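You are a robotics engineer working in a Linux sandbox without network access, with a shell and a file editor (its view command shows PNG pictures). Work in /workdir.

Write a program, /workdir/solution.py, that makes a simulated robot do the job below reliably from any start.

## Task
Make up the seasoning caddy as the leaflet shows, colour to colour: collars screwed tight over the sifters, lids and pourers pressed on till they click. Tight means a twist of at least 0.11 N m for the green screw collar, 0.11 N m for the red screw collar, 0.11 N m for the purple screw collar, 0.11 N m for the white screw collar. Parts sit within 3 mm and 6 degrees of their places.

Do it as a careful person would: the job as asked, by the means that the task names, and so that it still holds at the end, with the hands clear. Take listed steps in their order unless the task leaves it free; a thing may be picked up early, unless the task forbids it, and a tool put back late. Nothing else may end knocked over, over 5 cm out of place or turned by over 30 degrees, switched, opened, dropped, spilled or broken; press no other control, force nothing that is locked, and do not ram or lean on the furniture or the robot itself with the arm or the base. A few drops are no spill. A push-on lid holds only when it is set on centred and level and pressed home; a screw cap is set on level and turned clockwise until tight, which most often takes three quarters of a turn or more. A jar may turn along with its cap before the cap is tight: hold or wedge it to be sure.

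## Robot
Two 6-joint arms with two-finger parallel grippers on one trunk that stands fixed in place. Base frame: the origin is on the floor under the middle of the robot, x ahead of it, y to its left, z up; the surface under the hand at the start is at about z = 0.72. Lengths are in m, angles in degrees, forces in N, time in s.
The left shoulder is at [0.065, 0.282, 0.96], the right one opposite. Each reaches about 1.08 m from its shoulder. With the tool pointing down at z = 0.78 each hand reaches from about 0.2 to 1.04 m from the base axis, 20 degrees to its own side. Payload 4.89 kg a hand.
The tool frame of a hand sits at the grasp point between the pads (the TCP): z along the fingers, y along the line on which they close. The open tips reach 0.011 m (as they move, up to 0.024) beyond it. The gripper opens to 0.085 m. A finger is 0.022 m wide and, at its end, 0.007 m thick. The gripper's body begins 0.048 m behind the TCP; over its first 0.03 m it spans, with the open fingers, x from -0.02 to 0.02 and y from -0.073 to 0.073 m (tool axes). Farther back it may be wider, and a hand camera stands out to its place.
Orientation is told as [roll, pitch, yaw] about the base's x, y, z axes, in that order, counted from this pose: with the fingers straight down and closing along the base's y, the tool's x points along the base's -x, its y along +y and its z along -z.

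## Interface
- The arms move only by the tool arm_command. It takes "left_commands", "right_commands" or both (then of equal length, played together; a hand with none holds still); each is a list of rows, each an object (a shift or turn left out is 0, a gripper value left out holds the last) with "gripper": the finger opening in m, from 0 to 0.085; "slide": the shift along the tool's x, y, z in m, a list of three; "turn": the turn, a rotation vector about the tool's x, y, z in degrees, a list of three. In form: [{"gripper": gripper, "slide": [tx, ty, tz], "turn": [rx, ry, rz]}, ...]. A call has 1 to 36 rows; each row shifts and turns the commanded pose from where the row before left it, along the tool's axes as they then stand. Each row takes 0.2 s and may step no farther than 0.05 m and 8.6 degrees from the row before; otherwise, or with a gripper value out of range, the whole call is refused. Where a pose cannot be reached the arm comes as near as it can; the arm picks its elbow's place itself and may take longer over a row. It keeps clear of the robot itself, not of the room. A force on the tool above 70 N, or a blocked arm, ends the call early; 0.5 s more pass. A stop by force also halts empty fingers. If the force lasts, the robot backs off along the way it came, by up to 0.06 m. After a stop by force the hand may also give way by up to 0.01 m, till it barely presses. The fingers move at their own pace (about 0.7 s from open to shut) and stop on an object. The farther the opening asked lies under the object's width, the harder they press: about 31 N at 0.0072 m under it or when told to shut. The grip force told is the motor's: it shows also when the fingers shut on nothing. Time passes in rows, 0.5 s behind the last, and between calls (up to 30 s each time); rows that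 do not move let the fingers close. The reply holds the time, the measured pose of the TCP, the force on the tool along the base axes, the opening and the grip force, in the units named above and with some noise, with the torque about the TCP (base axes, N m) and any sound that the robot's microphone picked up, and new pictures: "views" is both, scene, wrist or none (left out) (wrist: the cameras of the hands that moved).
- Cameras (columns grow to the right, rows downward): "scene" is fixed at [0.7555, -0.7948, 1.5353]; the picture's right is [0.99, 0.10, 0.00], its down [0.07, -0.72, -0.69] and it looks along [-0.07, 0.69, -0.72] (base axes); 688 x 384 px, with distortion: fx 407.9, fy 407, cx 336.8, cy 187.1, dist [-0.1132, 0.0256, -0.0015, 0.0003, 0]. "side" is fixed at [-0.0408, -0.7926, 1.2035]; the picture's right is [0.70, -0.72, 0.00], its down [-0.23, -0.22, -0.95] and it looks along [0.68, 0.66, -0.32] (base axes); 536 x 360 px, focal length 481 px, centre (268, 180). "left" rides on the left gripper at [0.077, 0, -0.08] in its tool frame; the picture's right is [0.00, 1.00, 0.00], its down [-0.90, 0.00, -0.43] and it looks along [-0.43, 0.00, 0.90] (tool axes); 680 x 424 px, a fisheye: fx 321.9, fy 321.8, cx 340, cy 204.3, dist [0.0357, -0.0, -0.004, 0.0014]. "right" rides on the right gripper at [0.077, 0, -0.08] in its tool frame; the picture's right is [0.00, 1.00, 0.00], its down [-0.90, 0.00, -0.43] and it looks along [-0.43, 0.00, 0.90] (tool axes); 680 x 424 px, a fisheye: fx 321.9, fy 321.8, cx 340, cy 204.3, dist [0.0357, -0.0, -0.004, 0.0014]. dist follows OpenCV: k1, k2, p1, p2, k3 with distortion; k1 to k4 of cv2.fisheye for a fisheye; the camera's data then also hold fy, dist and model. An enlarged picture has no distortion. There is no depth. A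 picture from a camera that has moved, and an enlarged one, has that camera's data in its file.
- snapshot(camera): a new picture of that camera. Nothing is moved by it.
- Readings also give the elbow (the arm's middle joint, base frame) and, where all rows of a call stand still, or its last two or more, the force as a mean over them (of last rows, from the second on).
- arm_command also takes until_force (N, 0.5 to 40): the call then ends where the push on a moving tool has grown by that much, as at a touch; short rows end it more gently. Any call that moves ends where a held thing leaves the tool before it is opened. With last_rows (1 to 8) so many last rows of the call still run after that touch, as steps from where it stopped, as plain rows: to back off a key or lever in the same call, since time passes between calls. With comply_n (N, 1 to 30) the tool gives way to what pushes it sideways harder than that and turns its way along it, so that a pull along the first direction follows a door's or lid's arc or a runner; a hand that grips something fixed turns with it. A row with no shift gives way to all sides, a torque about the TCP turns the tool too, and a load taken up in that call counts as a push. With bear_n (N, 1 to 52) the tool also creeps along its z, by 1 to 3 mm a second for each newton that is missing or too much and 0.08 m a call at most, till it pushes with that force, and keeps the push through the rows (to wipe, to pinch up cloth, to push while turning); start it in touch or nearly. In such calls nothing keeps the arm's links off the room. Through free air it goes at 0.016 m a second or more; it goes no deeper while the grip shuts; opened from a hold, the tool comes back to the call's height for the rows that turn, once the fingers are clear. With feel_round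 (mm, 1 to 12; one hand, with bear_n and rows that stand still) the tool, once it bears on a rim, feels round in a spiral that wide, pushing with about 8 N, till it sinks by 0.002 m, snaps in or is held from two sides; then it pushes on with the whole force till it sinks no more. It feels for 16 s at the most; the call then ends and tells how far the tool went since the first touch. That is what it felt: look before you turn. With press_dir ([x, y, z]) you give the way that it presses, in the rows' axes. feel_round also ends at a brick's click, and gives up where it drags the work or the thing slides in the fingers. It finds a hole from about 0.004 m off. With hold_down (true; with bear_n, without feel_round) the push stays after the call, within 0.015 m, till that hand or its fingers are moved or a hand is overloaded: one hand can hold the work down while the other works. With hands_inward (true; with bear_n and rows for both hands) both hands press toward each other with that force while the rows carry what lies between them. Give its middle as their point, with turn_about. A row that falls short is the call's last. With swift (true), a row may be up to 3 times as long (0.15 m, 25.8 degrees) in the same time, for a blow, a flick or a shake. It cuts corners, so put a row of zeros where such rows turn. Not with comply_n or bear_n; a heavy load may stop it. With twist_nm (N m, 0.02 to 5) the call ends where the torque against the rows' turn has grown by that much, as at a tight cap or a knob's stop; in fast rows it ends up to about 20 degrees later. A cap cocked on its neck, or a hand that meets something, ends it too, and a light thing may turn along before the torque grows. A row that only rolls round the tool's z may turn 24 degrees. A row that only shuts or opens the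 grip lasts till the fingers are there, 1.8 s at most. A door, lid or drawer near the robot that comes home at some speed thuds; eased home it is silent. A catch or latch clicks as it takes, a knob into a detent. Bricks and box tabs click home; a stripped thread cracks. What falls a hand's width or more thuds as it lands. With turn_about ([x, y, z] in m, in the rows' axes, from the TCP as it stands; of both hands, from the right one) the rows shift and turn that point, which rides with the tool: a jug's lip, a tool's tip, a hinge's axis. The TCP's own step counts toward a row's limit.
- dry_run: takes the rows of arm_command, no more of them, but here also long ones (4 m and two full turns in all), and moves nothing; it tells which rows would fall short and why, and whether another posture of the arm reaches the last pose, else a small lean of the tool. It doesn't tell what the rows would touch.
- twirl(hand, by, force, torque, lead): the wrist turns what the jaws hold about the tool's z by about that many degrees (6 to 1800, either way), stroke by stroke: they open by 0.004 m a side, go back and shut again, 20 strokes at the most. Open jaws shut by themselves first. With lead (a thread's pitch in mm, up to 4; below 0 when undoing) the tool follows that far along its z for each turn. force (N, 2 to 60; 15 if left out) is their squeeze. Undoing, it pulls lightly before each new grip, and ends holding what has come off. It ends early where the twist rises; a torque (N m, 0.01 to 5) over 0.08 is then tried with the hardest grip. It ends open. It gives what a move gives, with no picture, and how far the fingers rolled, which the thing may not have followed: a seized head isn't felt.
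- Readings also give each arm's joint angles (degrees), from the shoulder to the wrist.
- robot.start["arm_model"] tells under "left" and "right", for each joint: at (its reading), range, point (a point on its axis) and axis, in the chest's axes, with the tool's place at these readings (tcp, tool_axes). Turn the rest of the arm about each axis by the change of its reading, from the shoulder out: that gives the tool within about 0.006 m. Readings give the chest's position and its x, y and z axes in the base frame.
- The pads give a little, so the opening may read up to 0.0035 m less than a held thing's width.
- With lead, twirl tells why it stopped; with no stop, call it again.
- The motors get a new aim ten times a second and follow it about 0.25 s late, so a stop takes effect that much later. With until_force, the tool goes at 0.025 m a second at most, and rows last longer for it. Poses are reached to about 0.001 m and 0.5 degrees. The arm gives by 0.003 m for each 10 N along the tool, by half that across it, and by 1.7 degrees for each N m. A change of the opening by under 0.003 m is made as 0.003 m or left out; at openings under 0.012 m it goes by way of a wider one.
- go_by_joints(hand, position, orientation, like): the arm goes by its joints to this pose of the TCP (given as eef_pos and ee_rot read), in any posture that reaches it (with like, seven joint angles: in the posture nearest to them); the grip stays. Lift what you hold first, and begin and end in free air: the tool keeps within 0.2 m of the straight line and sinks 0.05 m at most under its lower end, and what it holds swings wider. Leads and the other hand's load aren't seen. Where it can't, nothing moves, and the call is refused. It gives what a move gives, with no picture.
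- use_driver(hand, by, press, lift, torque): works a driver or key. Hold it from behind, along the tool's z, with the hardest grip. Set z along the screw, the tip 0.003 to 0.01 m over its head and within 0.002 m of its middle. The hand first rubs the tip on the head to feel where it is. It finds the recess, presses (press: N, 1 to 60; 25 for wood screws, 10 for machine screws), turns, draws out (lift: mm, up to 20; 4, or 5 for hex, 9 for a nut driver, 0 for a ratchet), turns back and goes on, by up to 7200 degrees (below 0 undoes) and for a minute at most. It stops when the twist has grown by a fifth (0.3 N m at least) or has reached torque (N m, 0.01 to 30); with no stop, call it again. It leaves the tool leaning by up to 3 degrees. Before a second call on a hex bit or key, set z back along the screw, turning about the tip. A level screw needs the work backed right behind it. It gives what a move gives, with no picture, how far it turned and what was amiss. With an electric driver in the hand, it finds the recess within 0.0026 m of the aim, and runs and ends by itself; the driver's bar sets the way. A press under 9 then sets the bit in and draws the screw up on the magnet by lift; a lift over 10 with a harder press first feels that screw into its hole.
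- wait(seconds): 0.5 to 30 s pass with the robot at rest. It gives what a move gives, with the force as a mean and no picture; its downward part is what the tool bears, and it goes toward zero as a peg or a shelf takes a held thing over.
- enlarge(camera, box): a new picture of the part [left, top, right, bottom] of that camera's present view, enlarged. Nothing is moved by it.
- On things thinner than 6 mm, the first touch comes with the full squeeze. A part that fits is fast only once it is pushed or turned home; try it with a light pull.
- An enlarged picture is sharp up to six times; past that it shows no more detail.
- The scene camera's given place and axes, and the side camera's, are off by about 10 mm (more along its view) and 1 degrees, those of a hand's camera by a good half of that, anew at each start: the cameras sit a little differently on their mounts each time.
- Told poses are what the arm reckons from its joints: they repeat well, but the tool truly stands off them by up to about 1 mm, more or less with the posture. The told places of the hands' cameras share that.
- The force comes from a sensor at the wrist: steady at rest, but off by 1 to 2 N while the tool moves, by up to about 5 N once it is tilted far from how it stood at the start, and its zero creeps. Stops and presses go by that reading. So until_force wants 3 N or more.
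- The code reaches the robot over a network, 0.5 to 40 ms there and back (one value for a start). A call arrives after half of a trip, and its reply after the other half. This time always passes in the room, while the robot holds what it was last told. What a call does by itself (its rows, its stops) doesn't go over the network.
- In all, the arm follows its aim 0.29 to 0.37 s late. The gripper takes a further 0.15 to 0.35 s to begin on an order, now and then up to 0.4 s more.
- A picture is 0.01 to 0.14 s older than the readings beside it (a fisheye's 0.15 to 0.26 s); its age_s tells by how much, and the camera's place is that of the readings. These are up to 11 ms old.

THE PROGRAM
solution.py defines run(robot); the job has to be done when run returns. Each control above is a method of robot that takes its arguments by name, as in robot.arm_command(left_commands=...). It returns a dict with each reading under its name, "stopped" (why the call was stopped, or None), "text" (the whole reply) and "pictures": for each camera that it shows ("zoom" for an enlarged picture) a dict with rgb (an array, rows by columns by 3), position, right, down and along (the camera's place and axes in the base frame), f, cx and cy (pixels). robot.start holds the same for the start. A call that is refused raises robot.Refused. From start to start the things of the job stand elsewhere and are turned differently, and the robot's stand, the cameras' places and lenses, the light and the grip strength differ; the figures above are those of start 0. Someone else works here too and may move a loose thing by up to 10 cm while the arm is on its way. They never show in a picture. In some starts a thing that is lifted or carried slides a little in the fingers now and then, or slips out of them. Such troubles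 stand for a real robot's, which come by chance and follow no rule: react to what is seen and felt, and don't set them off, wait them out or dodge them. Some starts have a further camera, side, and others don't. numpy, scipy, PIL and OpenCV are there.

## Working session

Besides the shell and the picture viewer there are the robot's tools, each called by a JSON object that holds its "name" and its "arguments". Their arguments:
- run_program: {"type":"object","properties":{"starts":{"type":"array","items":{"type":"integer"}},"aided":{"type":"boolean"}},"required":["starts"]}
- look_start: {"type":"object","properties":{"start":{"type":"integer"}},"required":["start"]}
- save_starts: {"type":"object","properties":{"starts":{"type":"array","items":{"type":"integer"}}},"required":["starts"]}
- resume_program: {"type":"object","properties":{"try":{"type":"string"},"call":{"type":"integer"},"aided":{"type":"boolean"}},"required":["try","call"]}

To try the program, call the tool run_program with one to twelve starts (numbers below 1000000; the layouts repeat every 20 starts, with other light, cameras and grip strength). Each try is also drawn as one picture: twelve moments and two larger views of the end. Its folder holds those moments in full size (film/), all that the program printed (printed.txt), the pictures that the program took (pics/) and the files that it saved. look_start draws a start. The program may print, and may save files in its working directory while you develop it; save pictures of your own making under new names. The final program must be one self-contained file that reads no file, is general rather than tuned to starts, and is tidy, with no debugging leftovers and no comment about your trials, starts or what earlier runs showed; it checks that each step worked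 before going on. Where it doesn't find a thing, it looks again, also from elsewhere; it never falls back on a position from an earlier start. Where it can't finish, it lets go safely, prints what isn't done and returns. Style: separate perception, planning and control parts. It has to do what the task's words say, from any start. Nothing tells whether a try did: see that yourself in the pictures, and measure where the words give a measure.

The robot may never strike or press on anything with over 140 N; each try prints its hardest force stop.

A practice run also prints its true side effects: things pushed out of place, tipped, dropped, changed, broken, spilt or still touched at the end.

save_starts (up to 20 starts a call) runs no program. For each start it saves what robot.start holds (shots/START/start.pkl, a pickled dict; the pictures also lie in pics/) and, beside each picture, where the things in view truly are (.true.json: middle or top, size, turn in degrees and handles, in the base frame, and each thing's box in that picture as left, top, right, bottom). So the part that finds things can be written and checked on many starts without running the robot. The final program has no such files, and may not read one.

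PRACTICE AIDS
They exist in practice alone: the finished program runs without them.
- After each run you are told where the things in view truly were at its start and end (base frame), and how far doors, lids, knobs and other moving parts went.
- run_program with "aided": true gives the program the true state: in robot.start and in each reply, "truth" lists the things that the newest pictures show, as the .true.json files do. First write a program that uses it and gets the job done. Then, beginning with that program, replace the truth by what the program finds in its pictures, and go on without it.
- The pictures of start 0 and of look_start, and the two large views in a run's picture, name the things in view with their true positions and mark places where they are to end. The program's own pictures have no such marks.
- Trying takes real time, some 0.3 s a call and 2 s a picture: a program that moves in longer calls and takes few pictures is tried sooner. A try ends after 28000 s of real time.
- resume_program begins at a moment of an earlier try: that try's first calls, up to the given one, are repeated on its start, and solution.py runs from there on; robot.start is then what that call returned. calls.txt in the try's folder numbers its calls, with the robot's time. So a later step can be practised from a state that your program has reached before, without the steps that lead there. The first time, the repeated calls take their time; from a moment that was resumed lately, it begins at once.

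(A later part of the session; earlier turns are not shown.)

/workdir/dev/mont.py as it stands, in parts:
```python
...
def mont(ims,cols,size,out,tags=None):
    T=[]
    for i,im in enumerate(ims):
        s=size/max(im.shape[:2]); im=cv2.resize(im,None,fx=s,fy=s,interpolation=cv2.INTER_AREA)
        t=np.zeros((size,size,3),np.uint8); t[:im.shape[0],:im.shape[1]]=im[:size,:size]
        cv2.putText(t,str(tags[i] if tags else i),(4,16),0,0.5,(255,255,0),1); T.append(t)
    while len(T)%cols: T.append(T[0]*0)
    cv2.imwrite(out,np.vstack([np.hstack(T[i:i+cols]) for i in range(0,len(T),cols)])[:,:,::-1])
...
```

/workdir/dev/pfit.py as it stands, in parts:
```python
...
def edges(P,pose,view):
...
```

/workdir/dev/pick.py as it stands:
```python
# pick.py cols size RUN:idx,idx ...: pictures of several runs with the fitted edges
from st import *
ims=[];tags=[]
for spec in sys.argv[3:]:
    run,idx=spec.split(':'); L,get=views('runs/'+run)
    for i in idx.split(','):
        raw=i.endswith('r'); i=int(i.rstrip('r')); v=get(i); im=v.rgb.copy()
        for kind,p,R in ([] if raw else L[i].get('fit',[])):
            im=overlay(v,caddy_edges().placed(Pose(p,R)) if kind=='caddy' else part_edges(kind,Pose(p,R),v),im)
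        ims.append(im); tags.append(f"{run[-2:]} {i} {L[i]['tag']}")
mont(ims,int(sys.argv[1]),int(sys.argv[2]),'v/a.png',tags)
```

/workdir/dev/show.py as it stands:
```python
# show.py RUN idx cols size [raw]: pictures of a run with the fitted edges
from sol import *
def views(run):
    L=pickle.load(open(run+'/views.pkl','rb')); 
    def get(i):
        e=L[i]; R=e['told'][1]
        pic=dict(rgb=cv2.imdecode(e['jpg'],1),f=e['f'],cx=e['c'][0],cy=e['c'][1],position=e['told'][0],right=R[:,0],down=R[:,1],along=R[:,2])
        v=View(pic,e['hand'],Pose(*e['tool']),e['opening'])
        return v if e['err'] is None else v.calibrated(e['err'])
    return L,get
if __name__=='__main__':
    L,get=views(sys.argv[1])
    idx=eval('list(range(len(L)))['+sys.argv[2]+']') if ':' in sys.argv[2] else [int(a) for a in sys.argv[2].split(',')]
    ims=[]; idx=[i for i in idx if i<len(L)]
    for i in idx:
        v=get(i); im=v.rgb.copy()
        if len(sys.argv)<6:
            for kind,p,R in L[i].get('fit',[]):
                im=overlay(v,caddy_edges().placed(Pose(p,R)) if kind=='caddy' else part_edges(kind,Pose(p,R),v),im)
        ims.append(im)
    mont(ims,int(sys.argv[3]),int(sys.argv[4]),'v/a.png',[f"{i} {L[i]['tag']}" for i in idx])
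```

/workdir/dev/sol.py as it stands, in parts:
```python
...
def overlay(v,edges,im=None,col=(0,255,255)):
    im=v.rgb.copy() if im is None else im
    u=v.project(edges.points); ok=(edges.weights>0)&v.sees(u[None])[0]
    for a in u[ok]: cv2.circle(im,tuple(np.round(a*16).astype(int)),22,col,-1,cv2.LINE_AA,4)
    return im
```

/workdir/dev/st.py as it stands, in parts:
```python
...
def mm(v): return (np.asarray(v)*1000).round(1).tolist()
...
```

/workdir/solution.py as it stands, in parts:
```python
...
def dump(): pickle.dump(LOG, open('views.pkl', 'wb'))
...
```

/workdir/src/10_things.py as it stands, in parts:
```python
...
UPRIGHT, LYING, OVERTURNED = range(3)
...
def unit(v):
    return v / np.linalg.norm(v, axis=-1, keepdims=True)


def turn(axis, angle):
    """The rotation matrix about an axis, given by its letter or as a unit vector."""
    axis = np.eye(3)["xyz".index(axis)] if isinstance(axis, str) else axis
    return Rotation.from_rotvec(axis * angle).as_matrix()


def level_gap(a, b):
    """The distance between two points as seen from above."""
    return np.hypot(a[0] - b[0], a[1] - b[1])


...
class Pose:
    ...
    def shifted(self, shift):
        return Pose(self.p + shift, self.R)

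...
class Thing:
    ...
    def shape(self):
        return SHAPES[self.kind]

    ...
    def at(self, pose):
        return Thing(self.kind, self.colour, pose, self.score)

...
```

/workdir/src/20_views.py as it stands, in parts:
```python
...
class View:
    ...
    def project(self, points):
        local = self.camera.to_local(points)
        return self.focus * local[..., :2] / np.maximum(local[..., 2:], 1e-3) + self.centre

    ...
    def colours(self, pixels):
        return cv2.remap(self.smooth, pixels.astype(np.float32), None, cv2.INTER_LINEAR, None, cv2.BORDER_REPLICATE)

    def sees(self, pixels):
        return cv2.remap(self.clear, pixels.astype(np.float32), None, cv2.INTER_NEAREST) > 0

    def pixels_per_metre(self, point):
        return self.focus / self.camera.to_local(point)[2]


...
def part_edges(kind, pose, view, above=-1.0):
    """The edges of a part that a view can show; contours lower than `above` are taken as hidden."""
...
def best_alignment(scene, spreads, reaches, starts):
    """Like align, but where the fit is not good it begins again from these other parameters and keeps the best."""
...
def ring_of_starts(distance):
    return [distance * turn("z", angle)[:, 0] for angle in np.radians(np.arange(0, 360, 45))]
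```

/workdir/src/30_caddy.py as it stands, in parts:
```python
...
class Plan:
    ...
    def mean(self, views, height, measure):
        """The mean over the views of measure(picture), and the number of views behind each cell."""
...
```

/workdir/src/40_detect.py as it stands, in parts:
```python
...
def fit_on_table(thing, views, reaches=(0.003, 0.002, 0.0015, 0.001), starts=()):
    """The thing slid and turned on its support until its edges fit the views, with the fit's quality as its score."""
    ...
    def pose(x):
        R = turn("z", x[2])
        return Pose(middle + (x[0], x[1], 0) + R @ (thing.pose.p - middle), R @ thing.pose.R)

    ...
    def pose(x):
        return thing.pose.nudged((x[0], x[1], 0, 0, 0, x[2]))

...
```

```bash
cd /workdir; grep -n -A400 "work_on pourer brown" runs/027_start51/trace.txt | grep -vE " (hand|table) .*q 0\.[6-9]" | head -90 | cut -c1-240; echo; grep -B22 -A25 "did not go into" runs/027_start46/trace.txt | cut -c1-220
```

```text
277:# 1378.3 work_on pourer brown
278-# 1383.8 take left brown pourer ([625.5, 76.0, 751.3], -4, 'lean', 0)
282-# 1401.0 put_down left 0.0
284-    1410.9 arm_command {'until_force': 4} [354.8, 101.0, 751.3] F [1.0, -0.7, 1.3] T [0.07, 0.06, 0.02] w 0.0284 ['stopped in row 9 (left hand): UF']
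285-# 1413.9 take left brown pourer ([354.3, 101.6, 751.3], -42, 'lean', 0)
289-# 1427.5 put_down left 0.0
291-    1435.0 arm_command {'until_force': 4} [353.7, 101.9, 751.3] F [1.1, -0.3, 1.8] T [0.02, 0.14, 0.03] w 0.0276 ['stopped in row 9 (left hand): UF']
292-# 1438.0 take left brown pourer ([353.9, 101.8, 751.3], -42, 'lean', 0)
296-# 1451.1 put_down left 0.0
298-    1458.8 arm_command {'until_force': 4} [354.5, 101.9, 750.8] F [1.0, -0.5, 1.0] T [0.02, 0.07, 0.02] w 0.0276 ['stopped in row 10 (left hand): UF']
299-# 1461.5 take left brown pourer ([354.2, 102.2, 751.3], -42, 'lean', 0)
303-# 1474.9 put_down left 0.0
305-    1482.4 arm_command {'until_force': 4} [354.4, 101.3, 750.3] F [0.8, -0.3, 1.9] T [0.02, 0.08, 0.01] w 0.028 ['stopped in row 9 (left hand): UF']
306-# 1485.4 take left brown pourer ([354.1, 101.7, 751.3], -42, 'lean', 0)
310-# 1497.9 put_down left 0.0
312-    1505.4 arm_command {'until_force': 4} [353.7, 102.0, 751.4] F [0.8, -0.1, 0.7] T [-0.04, 0.05, 0.03] w 0.0276 ['stopped in row 9 (left hand): UF']
313-# 1508.3 take left brown pourer ([353.8, 102.0, 751.3], -42, 'lean', 0)
317-# 1521.5 put_down left 0.0
319-    1529.1 arm_command {'until_force': 4} [353.7, 101.7, 750.8] F [1.5, 0.0, 2.3] T [-0.03, 0.13, 0.01] w 0.028 ['stopped in row 9 (left hand): UF']
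320-# 1532.0 recover the brown pourer cannot be brought within reach pourer brown
321:# 1532.0 work_on pourer brown
322-# 1532.0 take left brown pourer ([353.6, 101.9, 751.3], -43, 'lean', 0)
326-# 1545.0 put_down left 0.0
328-    1552.7 arm_command {'until_force': 4} [354.0, 101.6, 750.7] F [1.4, 0.2, 1.5] T [-0.06, 0.15, 0.03] w 0.028 ['stopped in row 10 (left hand): UF']
329-# 1555.5 take left brown pourer ([354.2, 101.6, 751.3], -43, 'lean', 0)
333-# 1568.4 put_down left 0.0
335-    1575.9 arm_command {'until_force': 4} [354.0, 102.0, 750.9] F [1.1, 0.0, 0.9] T [-0.03, 0.11, 0.01] w 0.0276 ['stopped in row 9 (left hand): UF']
336-# 1578.8 take left brown pourer ([354.1, 102.0, 751.3], -42, 'lean', 0)
340-# 1591.8 put_down left 0.0
342-    1599.5 arm_command {'until_force': 4} [354.0, 102.0, 751.3] F [1.1, -0.4, 1.6] T [-0.01, 0.08, 0.03] w 0.0276 ['stopped in row 10 (left hand): UF']
343-# 1602.4 take left brown pourer ([353.8, 102.2, 751.3], -42, 'lean', 0)
347-# 1616.3 put_down left 0.0
349-    1624.0 arm_command {'until_force': 4} [354.3, 101.3, 751.1] F [1.0, -1.2, 1.4] T [0.13, 0.08, 0.03] w 0.028 ['stopped in row 10 (left hand): UF']
350-# 1626.7 take left brown pourer ([354.0, 101.6, 751.3], -43, 'lean', 0)
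354-# 1639.6 put_down left 0.0
356-    1647.1 arm_command {'until_force': 4} [354.1, 102.5, 751.5] F [2.1, -0.3, 1.2] T [0.01, 0.23, 0.03] w 0.0276 ['stopped in row 9 (left hand): UF']
357-# 1650.1 take left brown pourer ([354.2, 102.5, 751.3], -42, 'lean', 0)
361-# 1663.9 put_down left 0.0
363-    1671.5 arm_command {'until_force': 4} [354.2, 101.9, 750.5] F [1.3, -0.1, 1.2] T [-0.01, 0.08, 0.03] w 0.028 ['stopped in row 10 (left hand): UF']
364-# 1674.5 recover the brown pourer cannot be brought within reach pourer brown
365:# 1674.5 work_on pourer brown
366-# 1674.5 take left brown pourer ([354.4, 101.9, 751.3], -42, 'lean', 0)
370-# 1687.4 put_down left 0.0
372-    1698.0 arm_command {'until_force': 4} [353.0, 98.7, 750.8] F [1.1, 0.4, 0.8] T [-0.1, 0.11, 0.02] w 0.028 ['stopped in row 9 (left hand): UF']
373-# 1700.9 take left brown pourer ([340.0, 94.7, 749.4], 18, 'lean', -35)
375- pic 252 table brown pourer [365.7, 103.4, 734.0] d [0.7, 0.3] 0.1 q 0.59
377-# 1715.4 put_down left 1.5707963267948966
379-    1727.3 arm_command {'until_force': 4} [370.1, 104.7, 744.8] F [1.4, -2.0, 0.9] T [0.17, 0.1, -0.24] w 0.0276 ['stopped in row 9 (left hand): UF']
380-# 1738.3 take right brown pourer ([356.0, 100.4, 747.9], 123, 'lean', 0)
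384- pic 258 caddy [518.0, -104.8] d [-0.1, -0.4] -0.1 q 0.97
386- pic 260 top brown cruet [559.5, -106.6, 730.0] d [-0.0, 0.4] 0.0 q 0.85
388-    1774.9 arm_command {'until_force': 4} [559.3, -106.2, 871.3] F [-0.3, -0.5, 1.0] T [0.04, -0.06, -0.01] w 0.0284 ['stopped in row 12 (right hand): UF']
389-    1777.3 arm_command {'until_force': 15} [559.8, -105.9, 871.3] F [-0.3, -0.6, 1.1] T [0.03, -0.04, 0.01] w 0.0284 ['stopped in row 9 (right hand): UF']
390- pic 262 top brown pourer [559.7, -105.6, 842.0] d [0.6, 0.7] 0.0 q 0.84
391-# 1780.6 press_top pourer brown 35
392-    1787.6 arm_command {'until_force': 4} [559.1, -105.9, 887.5] F [0.2, -1.0, 0.6] T [0.1, 0.01, -0.01] w 0.0144 ['stopped in row 10 (right hand): UF']
393-    1791.6 arm_command {'until_force': 35} [559.9, -105.9, 886.4] F [-0.8, -0.1, 3.9] T [0.05, -0.01, -0.02] w 0.014 ['heard: snap', 'stopped in row 17 (right hand): UF']
394-  proud -0.5
395-# 1793.0 work_on pourer yellow
396-# 1793.0 take right yellow pourer ([706.5, -424.2, 746.2], 151, 'lean', 55)
400-# 1811.8 put_down right -1.5707963267948966
402-    1836.3 arm_command {'until_force': 4} [349.1, 90.9, 752.9] F [0.0, 2.2, 0.4] T [-0.22, -0.08, -0.14] w 0.0284 ['stopped in row 9 (right hand): UF']
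403-# 1839.5 take right yellow pourer ([356.5, 100.1, 747.9], 66, 'lean', 0)
407- pic 270 caddy [518.0, -104.3] d [0.0, 0.5] 0.0 q 0.98
409- pic 272 top yellow cruet [476.7, -102.8, 730.0] d [0.1, 0.2] 0.0 q 0.8
411-    1868.7 arm_command {'until_force': 4} [476.8, -103.2, 870.9] F [0.2, -0.6, 0.6] T [0.07, 0.02, 0.01] w 0.028 ['stopped in row 12 (right hand): UF']
412-    1871.1 arm_command {'until_force': 15} [477.1, -103.0, 870.9] F [-0.2, -0.4, 1.0] T [0.02, 0.03, -0.01] w 0.028 ['stopped in row 9 (right hand): UF']
413- pic 274 top yellow pourer [477.2, -102.7, 842.0] d [0.4, 0.4] 0.0 q 0.91
414-# 1874.4 press_top pourer yellow 35
415-    1881.1 arm_command {'until_force': 4} [477.4, -102.9, 887.7] F [0.2, -0.7, 0.7] T [0.04, 0.06, 0.0] w 0.0136 ['stopped in row 9 (right hand): UF']
416-    1885.0 arm_command {'until_force': 35} [477.4, -102.7, 886.6] F [-0.6, -0.8, 1.7] T [0.01, 0.08, 0.0] w 0.014 ['heard: snap', 'stopped in row 17 (right hand): UF']
417-  proud -0.3
418-STATE s_pourer 1886.5
419-# 1886.5 withdraw

 pic 43 table red jar [756.9, -171.5, 720.0] d [0.4, -0.2] 0.0 q 0.87
 pic 44 hand red jar [0.6, 0.4, 60.4] d [0.2, 0.4, 0.0] [-0.0, 0.0, 0.2] q 0.88 w 0.048
 pic 45 caddy [611.2, -43.6] d [-0.4, 0.4] 0.0 q 0.98
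 pic 46 hand red jar [0.7, 0.4, 60.4] d [0.0, -0.0, -0.0] [0.0, 0.0, -0.0] q 0.91 w 0.048
 pic 47 hand red jar [0.7, 0.4, 60.4] d [0.0, -0.0, 0.0] [-0.0, -0.0, -0.0] q 0.91 w 0.048
    258.2 arm_command {'until_force': 6} [572.6, -126.6, 790.7] F [0.4, -0.2, 0.4] T [0.04, 0.05, 0.0] w 0.048 ['stopped in row 20 (right hand): UF']
 pic 48 top red jar [571.9, -126.7, 730.0] d [-0.1, -0.0] 0.0 q 0.97
# 261.6 work_on jar green
# 261.6 take right green jar ([429.6, -236.2, 781.5], 2, 'lean', 0)
 pic 49 table green jar [429.9, -235.8, 720.0] d [0.3, 0.5] -0.3 q 0.92
 pic 50 table green jar [430.4, -236.0, 720.0] d [0.5, -0.2] 0.0 q 0.85
 pic 51 hand green jar [0.4, -0.1, 61.0] d [0.5, -0.1, 0.0] [-0.0, -0.0, -0.2] q 0.92 w 0.048
 pic 52 caddy [611.4, -43.8] d [0.2, -0.3] -0.1 q 0.98
 pic 53 hand green jar [0.4, -0.1, 61.0] d [0.0, -0.0, 0.0] [0.0, -0.0, -0.1] q 0.88 w 0.048
 pic 54 hand green jar [0.4, -0.1, 61.0] d [-0.0, -0.0, 0.0] [0.0, -0.0, -0.0] q 0.86 w 0.048
    296.2 arm_command {'until_force': 6} [570.3, 37.6, 795.4] F [0.3, -0.3, 0.2] T [0.02, 0.04, -0.01] w 0.048 ['stopped in row 17 (right hand): UF']
    301.0 arm_command {'until_force': 6} [569.8, 37.9, 795.7] F [0.4, -0.1, 0.4] T [0.0, 0.12, 0.0] w 0.048 ['stopped in row 16 (right hand): UF']
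    306.1 arm_command {'until_force': 6} [569.0, 37.4, 795.5] F [0.1, 0.3, 0.2] T [-0.06, 0.06, -0.01] w 0.048 ['stopped in row 17 (right hand): UF']
    311.1 arm_command {'until_force': 6} [569.9, 38.1, 795.2] F [-0.3, -0.7, 1.1] T [0.05, 0.11, -0.02] w 0.048 ['stopped in row 17 (right hand): UF']
    316.3 arm_command {'until_force': 6} [569.5, 37.4, 795.6] F [0.0, -0.4, 0.8] T [0.02, 0.05, -0.01] w 0.048 ['stopped in row 18 (right hand): UF']
    321.4 arm_command {'until_force': 6} [568.9, 37.8, 795.7] F [-0.1, -0.1, 1.0] T [-0.05, 0.06, -0.02] w 0.048 ['stopped in row 17 (right hand): UF']
    326.4 arm_command {'until_force': 6} [570.2, 37.2, 795.3] F [-0.1, -0.1, 0.6] T [-0.02, 0.01, 0.0] w 0.048 ['stopped in row 17 (right hand): UF']
# 326.4 recover the green jar did not go into its place jar green
# 326.4 work_on jar green
 pic 55 caddy [611.5, -43.7] d [0.1, 0.1] 0.0 q 0.98
 pic 56 hand green jar [0.4, -0.1, 65.4] d [0.0, -0.0, 4.4] [-0.0, -0.4, 0.1] q 0.93 w 0.048
 pic 57 hand green jar [0.4, -0.1, 65.4] d [-0.0, -0.0, 0.0] [0.0, -0.0, 0.0] q 0.91 w 0.048
    339.6 arm_command {'until_force': 6} [570.2, 37.3, 795.4] F [-0.2, -0.5, 1.0] T [0.09, 0.03, -0.01] w 0.048 ['stopped in row 19 (right hand): UF']
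 pic 58 top green jar [569.1, 37.2, 730.0] d [-0.2, 0.2] 0.0 q 0.95
STATE s_jar 343.0
# 343.0 work_on sifter white
# 343.0 take right sifter ([615.7, 218.5, 749.4], 45, 'lean', 0)
 pic 59 table sifter [615.5, 219.0, 720.0] d [-0.2, 0.4] 0.0 q 0.99
 pic 60 table sifter [615.8, 219.0, 720.0] d [0.3, 0.0] 0.0 q 0.96
 pic 61 hand sifter [0.1, 0.1, 29.6] d [-0.2, 0.1, 0.0] [0.0, 0.0, 0.0] q 0.99 w 0.0369
 pic 62 caddy [611.5, -43.7] d [-0.0, 0.0] -0.1 q 0.96
 pic 63 hand sifter [-0.1, 0.1, 29.6] d [-0.2, -0.1, 0.0] [0.0, 0.0, 0.0] q 0.91 w 0.0369
 pic 64 top white jar [652.5, -124.8, 730.0] d [-0.4, 0.2] 0.0 q 0.9
 pic 65 hand sifter [-0.4, 0.1, 30.1] d [-0.4, 0.0, 0.5] [-0.6, -0.0, -0.0] q 0.99 w 0.0369
    377.1 arm_command {'until_force': 4} [652.5, -124.9, 838.3] F [0.2, 0.3, 0.5] T [-0.01, 0.04, 0.0] w 0.0369 ['stopped in row 10 (right hand): UF']
 pic 66 top sifter [652.5, -125.2, 808.0] d [-0.5, -0.3] 0.0 q 0.97
# 379.9 work_on sifter purple
# 379.9 take right sifter ([681.7, 211.6, 749.4], 45, 'lean', 0)
 pic 67 table sifter [681.7, 212.2, 720.0] d [0.0, 0.6] 0.0 q 0.99
 pic 68 table sifter [682.1, 212.4, 720.0] d [0.3, 0.2] 0.0 q 0.96
 pic 69 hand sifter [0.6, 0.0, 29.9] d [0.3, 0.0, 0.0] [0.0, 0.0, 0.0] q 0.95 w 0.0375
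 pic 70 caddy [611.5, -43.8] d [0.1, -0.2] 0.0 q 0.96
 pic 71 hand sifter [0.3, -0.1, 29.9] d [-0.3, -0.1, 0.0] [0.0, 0.0, 0.0] q 0.79 w 0.0375
```

```bash
cd /workdir; export PYTHONPATH=$PYTHONPATH:dev; python3 dev/pick.py 4 400 027_start44:116,117,122,122r 027_start51:215,216,251,252; sed -n 277,290p runs/027_start51/trace.txt | cut -c1-200
```

```text
# 1378.3 work_on pourer brown
# 1383.8 take left brown pourer ([625.5, 76.0, 751.3], -4, 'lean', 0)
 pic 199 table brown pourer [638.9, 75.7, 734.0] d [0.4, 0.6] 0.7 q 0.82
 pic 200 table brown pourer [639.3, 75.8, 734.0] d [0.5, 0.1] 0.3 q 0.71
 pic 201 hand brown pourer [-12.2, 0.2, 17.4] d [0.6, 0.2, 0.0] [0.0, 0.0, -1.1] q 0.72 w 0.0284
# 1401.0 put_down left 0.0
 pic 202 hand brown pourer [-12.2, 0.3, 17.4] d [0.0, 0.1, 0.0] [-0.0, 0.0, -0.1] q 0.77 w 0.0284
    1410.9 arm_command {'until_force': 4} [354.8, 101.0, 751.3] F [1.0, -0.7, 1.3] T [0.07, 0.06, 0.02] w 0.0284 ['stopped in row 9 (left hand): UF']
# 1413.9 take left brown pourer ([354.3, 101.6, 751.3], -42, 'lean', 0)
 pic 203 table brown pourer [365.4, 94.9, 734.0] d [1.4, 2.0] -0.4 q 0.84
 pic 204 table brown pourer [365.4, 94.7, 734.0] d [0.1, -0.2] -0.0 q 0.77
 pic 205 hand brown pourer [-13.2, 0.1, 17.3] d [-0.0, 0.1, 0.0] [-0.0, -0.0, 0.1] q 0.82 w 0.0276
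# 1427.5 put_down left 0.0
 pic 206 hand brown pourer [-13.2, 0.1, 17.3] d [-0.0, 0.0, 0.0] [0.0, -0.0, -0.1] q 0.86 w 0.0276
```

View /workdir/v/a.png

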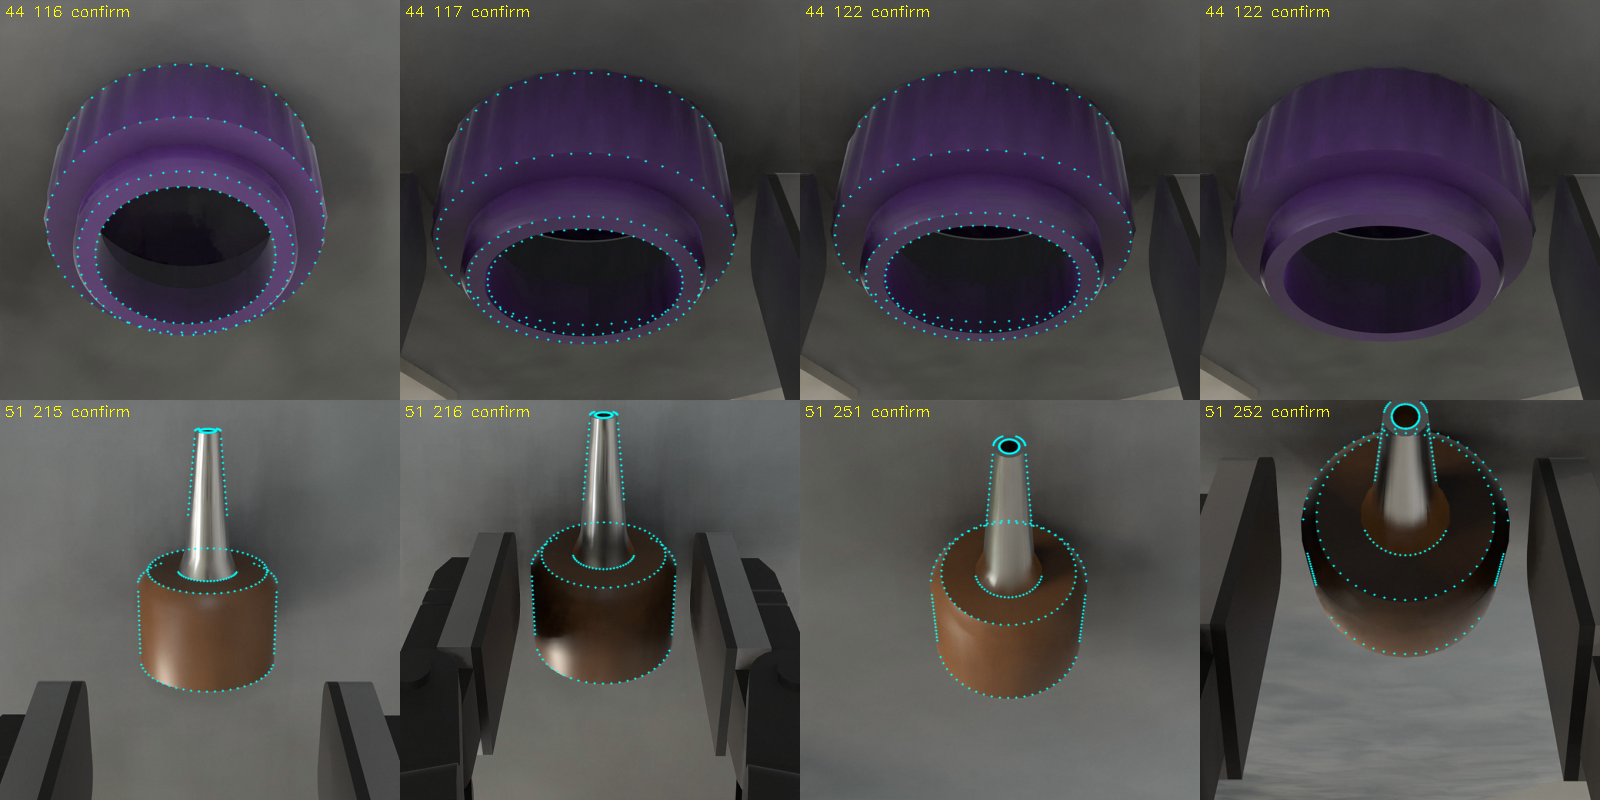

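```bash
cd /workdir; export PYTHONPATH=$PYTHONPATH:dev; cat > dev/t23.py <<'EOF'
# quality of true and of false fits in close views, under several floors
from st import *
import glob, sol, st, show
G=sol.__dict__
def quality(v,edges,reach=0.0005):
    scale=v.pixels_per_metre(edges.points.mean(0)); span=float(np.clip(reach*scale,2,60))
    pixels=v.project(edges.points); along=unit(v.project(edges.points+1e-4*edges.tangents)-pixels+1e-9); across=along[:,::-1]*(1,-1)
    out=[]
    for steps in ((-2.5,0,2.5),np.linspace(-1,1,7)*max(2.5,0.0013*scale)):
        offsets=np.arange(-round(span)-2,round(span)+3.0); line=pixels[:,None]+offsets[:,None]*across[:,None]
        profile=sum(v.colours(line+s*along[:,None]) for s in steps)/len(steps)
        slope=np.linalg.norm(profile[:,2:]-profile[:,:-2],axis=2); b,h,a,off=slope[:,:-2],slope[:,1:-1],slope[:,2:],offsets[2:-2]
        peaks=h*(h>=b)*(h>=a); best=np.argmax(np.sqrt(peaks)*np.exp(-(off/span)**2),axis=1); peak=peaks[np.arange(len(best)),best]
        counts=edges.weights*v.sees(pixels[None])[0]; ok=abs(off[best])<0.45*span+0.5; br=profile.mean((1,2))
        for floor in (16,16*np.clip(br/100,0.5,1)**2,16*np.clip(br/100,0.35,1)**2,16*np.clip(br/140,0.35,1)**2):
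            out.append((counts*ok*peak**2/(peak**2+floor)).sum()/max(counts.sum(),30))
    return out
rng=np.random.default_rng(0); T=[];N=[];tags=[];ntags=[]
for run in sorted(glob.glob('runs/027_start*'))+['runs/025_start38']:
    L,get=views(run)
    for i,e in enumerate(L):
        if e.get('fit') and e['tag'] in ('confirm','seen_in_hand'):
            v=get(i); kind,p,R=e['fit'][-1]; t=Thing(kind,'',Pose(p,R)); q=quality(v,part_edges(kind,t.pose,v)); T.append(q); tags.append((run[-2:],i,kind,e['tag'][0]))
            if q[0]<0.6 or rng.random()<0.03:
                a=rng.random()*6.3; f=fit_on_table(t.at(t.pose.shifted(rng.uniform(.02,.04)*turn('z',a)[:,0])),[v],(0.003,0.002,0.0015,0.001,0.0007,0.0005),ring_of_starts(0.004)+ring_of_starts(0.009))
                if level_gap(f.middle,t.middle)>.004: N.append(quality(v,part_edges(kind,f.pose,v))); ntags.append(tags[-1])
T=np.array(T);N=np.array(N); pickle.dump((T,N,tags,ntags),open('v/q.pkl','wb'))
for k in np.argsort(T[:,0])[:40]: print(tags[k],T[k].round(2))
print('null',len(N)); print(np.percentile(N,[50,90,97,100],axis=0).round(2))
for k in np.argsort(-N[:,6])[:8]: print(ntags[k],N[k].round(2))
EOF
time python3 dev/t23.py
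```

```text
('52', 96, 'sifter', 'c') [0.11 0.11 0.11 0.17 0.04 0.04 0.04 0.07]
('53', 28, 'jar', 'c') [0.12 0.12 0.12 0.14 0.1  0.1  0.1  0.12]
('44', 127, 'collar', 'c') [0.32 0.36 0.36 0.38 0.33 0.37 0.37 0.39]
('44', 152, 'collar', 'c') [0.33 0.36 0.36 0.38 0.35 0.37 0.37 0.39]
('44', 122, 'collar', 'c') [0.35 0.38 0.39 0.41 0.37 0.41 0.41 0.43]
('44', 137, 'collar', 'c') [0.35 0.39 0.4  0.42 0.36 0.4  0.4  0.42]
('44', 142, 'collar', 'c') [0.36 0.39 0.4  0.41 0.39 0.42 0.42 0.44]
('44', 132, 'collar', 'c') [0.37 0.41 0.41 0.43 0.41 0.44 0.45 0.47]
('38', 178, 'pourer', 'c') [0.39 0.51 0.56 0.58 0.34 0.42 0.46 0.48]
('52', 63, 'jar', 's') [0.4  0.4  0.4  0.44 0.37 0.38 0.38 0.42]
('38', 188, 'pourer', 'c') [0.41 0.48 0.52 0.52 0.39 0.43 0.45 0.45]
('44', 117, 'collar', 'c') [0.42 0.46 0.47 0.49 0.43 0.47 0.47 0.5 ]
('44', 147, 'collar', 'c') [0.43 0.46 0.46 0.49 0.44 0.47 0.48 0.5 ]
('38', 183, 'pourer', 'c') [0.45 0.54 0.58 0.59 0.45 0.51 0.54 0.54]
('52', 62, 'jar', 'c') [0.46 0.49 0.49 0.52 0.45 0.48 0.48 0.51]
('51', 96, 'sifter', 'c') [0.48 0.53 0.55 0.57 0.48 0.52 0.53 0.55]
('52', 64, 'jar', 's') [0.48 0.48 0.48 0.49 0.47 0.47 0.47 0.47]
('52', 61, 'jar', 'c') [0.53 0.55 0.55 0.6  0.54 0.55 0.55 0.59]
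('38', 182, 'pourer', 'c') [0.55 0.57 0.58 0.59 0.56 0.58 0.58 0.59]
('45', 91, 'sifter', 'c') [0.56 0.57 0.57 0.59 0.56 0.57 0.57 0.59]
('52', 66, 'jar', 'c') [0.57 0.57 0.57 0.58 0.56 0.57 0.57 0.58]
('54', 124, 'collar', 's') [0.57 0.58 0.58 0.61 0.58 0.59 0.59 0.62]
('38', 187, 'pourer', 'c') [0.58 0.61 0.62 0.62 0.6  0.62 0.63 0.63]
('38', 209, 'pourer', 'c') [0.58 0.62 0.62 0.63 0.6  0.63 0.64 0.65]
('52', 65, 'jar', 'c') [0.6  0.6  0.6  0.62 0.59 0.59 0.59 0.61]
('53', 198, 'pourer', 'c') [0.6  0.69 0.7  0.72 0.55 0.64 0.66 0.68]
('53', 197, 'pourer', 'c') [0.61 0.69 0.7  0.74 0.55 0.64 0.65 0.68]
('50', 201, 'pourer', 'c') [0.61 0.65 0.66 0.66 0.6  0.65 0.66 0.67]
('48', 181, 'pourer', 'c') [0.61 0.64 0.65 0.66 0.61 0.65 0.65 0.66]
('55', 194, 'pourer', 'c') [0.61 0.63 0.63 0.64 0.64 0.66 0.67 0.67]
('54', 53, 'jar', 'c') [0.62 0.62 0.62 0.63 0.64 0.64 0.64 0.65]
('38', 197, 'pourer', 'c') [0.62 0.65 0.66 0.67 0.64 0.69 0.7  0.71]
('38', 177, 'pourer', 'c') [0.62 0.65 0.66 0.67 0.68 0.7  0.7  0.71]
('53', 214, 'pourer', 'c') [0.64 0.64 0.64 0.65 0.7  0.7  0.7  0.7 ]
('55', 29, 'jar', 'c') [0.64 0.64 0.64 0.64 0.63 0.63 0.63 0.63]
('52', 208, 'pourer', 'c') [0.65 0.73 0.74 0.76 0.66 0.75 0.76 0.79]
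('38', 164, 'cruet', 'c') [0.65 0.67 0.67 0.68 0.65 0.66 0.66 0.68]
('52', 209, 'pourer', 's') [0.65 0.73 0.73 0.76 0.64 0.72 0.74 0.76]
('49', 201, 'cruet', 'c') [0.66 0.66 0.66 0.67 0.68 0.68 0.68 0.7 ]
('48', 182, 'pourer', 'c') [0.67 0.76 0.8  0.8  0.64 0.72 0.75 0.76]
null 85
[[0.24 0.27 0.28 0.32 0.21 0.23 0.24 0.27]
 [0.37 0.41 0.42 0.48 0.38 0.41 0.41 0.46]
 [0.45 0.52 0.55 0.59 0.43 0.49 0.52 0.56]
 [0.61 0.61 0.61 0.63 0.63 0.63 0.63 0.64]]
('38', 178, 'pourer', 'c') [0.6  0.61 0.61 0.62 0.63 0.63 0.63 0.64]
('38', 183, 'pourer', 'c') [0.61 0.61 0.61 0.63 0.62 0.62 0.62 0.63]
('38', 182, 'pourer', 'c') [0.42 0.52 0.56 0.6  0.39 0.49 0.54 0.57]
('38', 209, 'pourer', 'c') [0.43 0.51 0.54 0.57 0.42 0.48 0.5  0.53]
('38', 188, 'pourer', 'c') [0.33 0.49 0.52 0.59 0.32 0.46 0.48 0.55]
('52', 232, 'pourer', 'c') [0.46 0.49 0.49 0.55 0.43 0.47 0.47 0.51]
('49', 90, 'sifter', 's') [0.28 0.3  0.3  0.32 0.44 0.45 0.45 0.46]
('48', 199, 'pourer', 's') [0.41 0.43 0.43 0.48 0.41 0.43 0.43 0.47]
real	0m46.025s
user	0m45.747s
sys	0m0.384s
```

```bash
cd /workdir; export PYTHONPATH=$PYTHONPATH:dev; cat > dev/t24.py <<'EOF'
from st import *
ims=[]
for run,idx in (('027_start44',(116,117,122,127)),('025_start38',(177,178,183,188,209)),('027_start52',(61,62,63,64)),('027_start51',(96,)),('027_start45',(91,))):
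    L,get=views('runs/'+run)
    for i in idx:
        v=get(i); kind,p,R=L[i]['fit'][-1]; t=Thing(kind,'',Pose(p,R)); mid=t.middle
        def pose(x):
            R=turn('z',x[3]); return Pose(mid+x[:3]+R@(t.pose.p-mid),R@t.pose.R)
        out=[]
        for sz,reaches in ((0,(0.003,0.002,0.0015,0.001,0.0007,0.0005)),(0,(0.003,0.002,0.0015,0.001,0.001)),(0.001,(0.003,0.002,0.0015,0.001,0.0007,0.0005)),(0.001,(0.003,0.002,0.0015,0.001,0.001))):
            starts=[np.append(s,0) for s in ring_of_starts(0.004)+ring_of_starts(0.009)]
            x,q=best_alignment(lambda x:[(v,part_edges(kind,pose(x),v))],(.005,.005,sz,.1*(t.shape.square or t.attitude==LYING)),reaches,starts); out.append((mm(x[:3]),round(float(q),2)))
        print(run[-2:],i,v.hand,L[i]['tag'],kind,t.attitude,*out)
        if i in (122,178,209,62,63,96): ims.append(overlay(v,part_edges(kind,pose(x),v)))
mont(ims,3,480,'v/a.png',None)
EOF
python3 dev/t24.py
```

```text
44 116 left confirm collar 0 ([-0.0, -0.0, 0.0], 0.82) ([-0.0, -0.0, 0.0], 0.84) ([-0.3, 0.2, 0.5], 0.83) ([-0.4, 0.2, 0.7], 0.85)
44 117 left confirm collar 0 ([-0.3, -0.5, 0.0], 0.41) ([-0.2, -0.1, 0.0], 0.75) ([-1.4, 0.5, 1.0], 0.77) ([-1.4, 0.5, 1.0], 0.78)
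44 122 left confirm collar 0 ([0.0, 0.0, 0.0], 0.34) ([0.0, -0.0, 0.0], 0.77) ([-1.0, 0.6, 0.9], 0.77) ([-1.0, 0.6, 0.9], 0.78)
44 127 left confirm collar 0 ([0.0, 0.0, 0.0], 0.31) ([-0.0, -0.0, 0.0], 0.7) ([-1.3, 0.7, 1.2], 0.78) ([-1.3, 0.8, 1.2], 0.79)
38 177 right confirm pourer 1 ([-0.0, -0.0, 0.0], 0.54) ([0.1, -0.0, 0.0], 0.86) ([0.3, -1.2, 1.4], 0.71) ([0.3, -1.2, 1.4], 0.92)
38 178 right confirm pourer 1 ([0.9, -2.8, 0.0], 0.38) ([0.8, -2.7, 0.0], 0.6) ([1.0, -4.4, 1.2], 0.68) ([1.0, -4.4, 1.3], 0.79)
38 183 right confirm pourer 1 ([-0.0, -0.2, 0.0], 0.36) ([-0.1, -0.1, 0.0], 0.66) ([0.1, -1.8, 1.2], 0.72) ([0.1, -1.8, 1.2], 0.79)
38 188 right confirm pourer 1 ([-0.1, -0.9, 0.0], 0.41) ([0.0, -0.5, 0.0], 0.67) ([0.2, -2.1, 1.1], 0.71) ([0.2, -2.2, 1.2], 0.78)
38 209 right confirm pourer 1 ([-0.3, 0.7, 0.0], 0.51) ([-0.3, 0.6, 0.0], 0.88) ([-0.6, 2.3, 0.8], 0.86) ([-0.6, 2.3, 0.7], 0.9)
52 61 right confirm jar 1 ([-0.0, -0.0, 0.0], 0.49) ([0.0, -0.1, 0.0], 0.57) ([-0.0, 0.0, 0.0], 0.48) ([0.0, -0.1, 0.0], 0.57)
52 62 right confirm jar 1 ([-0.0, 0.0, 0.0], 0.44) ([0.1, -0.1, 0.0], 0.5) ([0.0, -0.0, -0.1], 0.44) ([0.1, -0.1, -0.0], 0.5)
52 63 right seen_in_hand jar 1 ([0.0, -0.0, 0.0], 0.35) ([-0.1, -0.0, 0.0], 0.48) ([0.1, -0.0, -0.3], 0.42) ([-2.1, 3.7, 1.8], 0.53)
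52 64 right seen_in_hand jar 1 ([-0.0, 0.0, 0.0], 0.47) ([0.0, 0.0, 0.0], 0.57) ([0.0, 0.0, -0.0], 0.46) ([0.2, 0.1, -0.1], 0.57)
51 96 left confirm sifter 2 ([0.0, 0.0, 0.0], 0.48) ([-0.0, 0.0, 0.0], 0.51) ([-1.1, 0.8, 0.6], 0.49) ([-1.2, 0.9, 0.7], 0.51)
45 91 right confirm sifter 2 ([0.0, -0.0, 0.0], 0.51) ([-0.0, 0.0, 0.0], 0.57) ([-0.7, 1.0, 0.5], 0.53) ([-0.7, 1.0, 0.5], 0.59)
```

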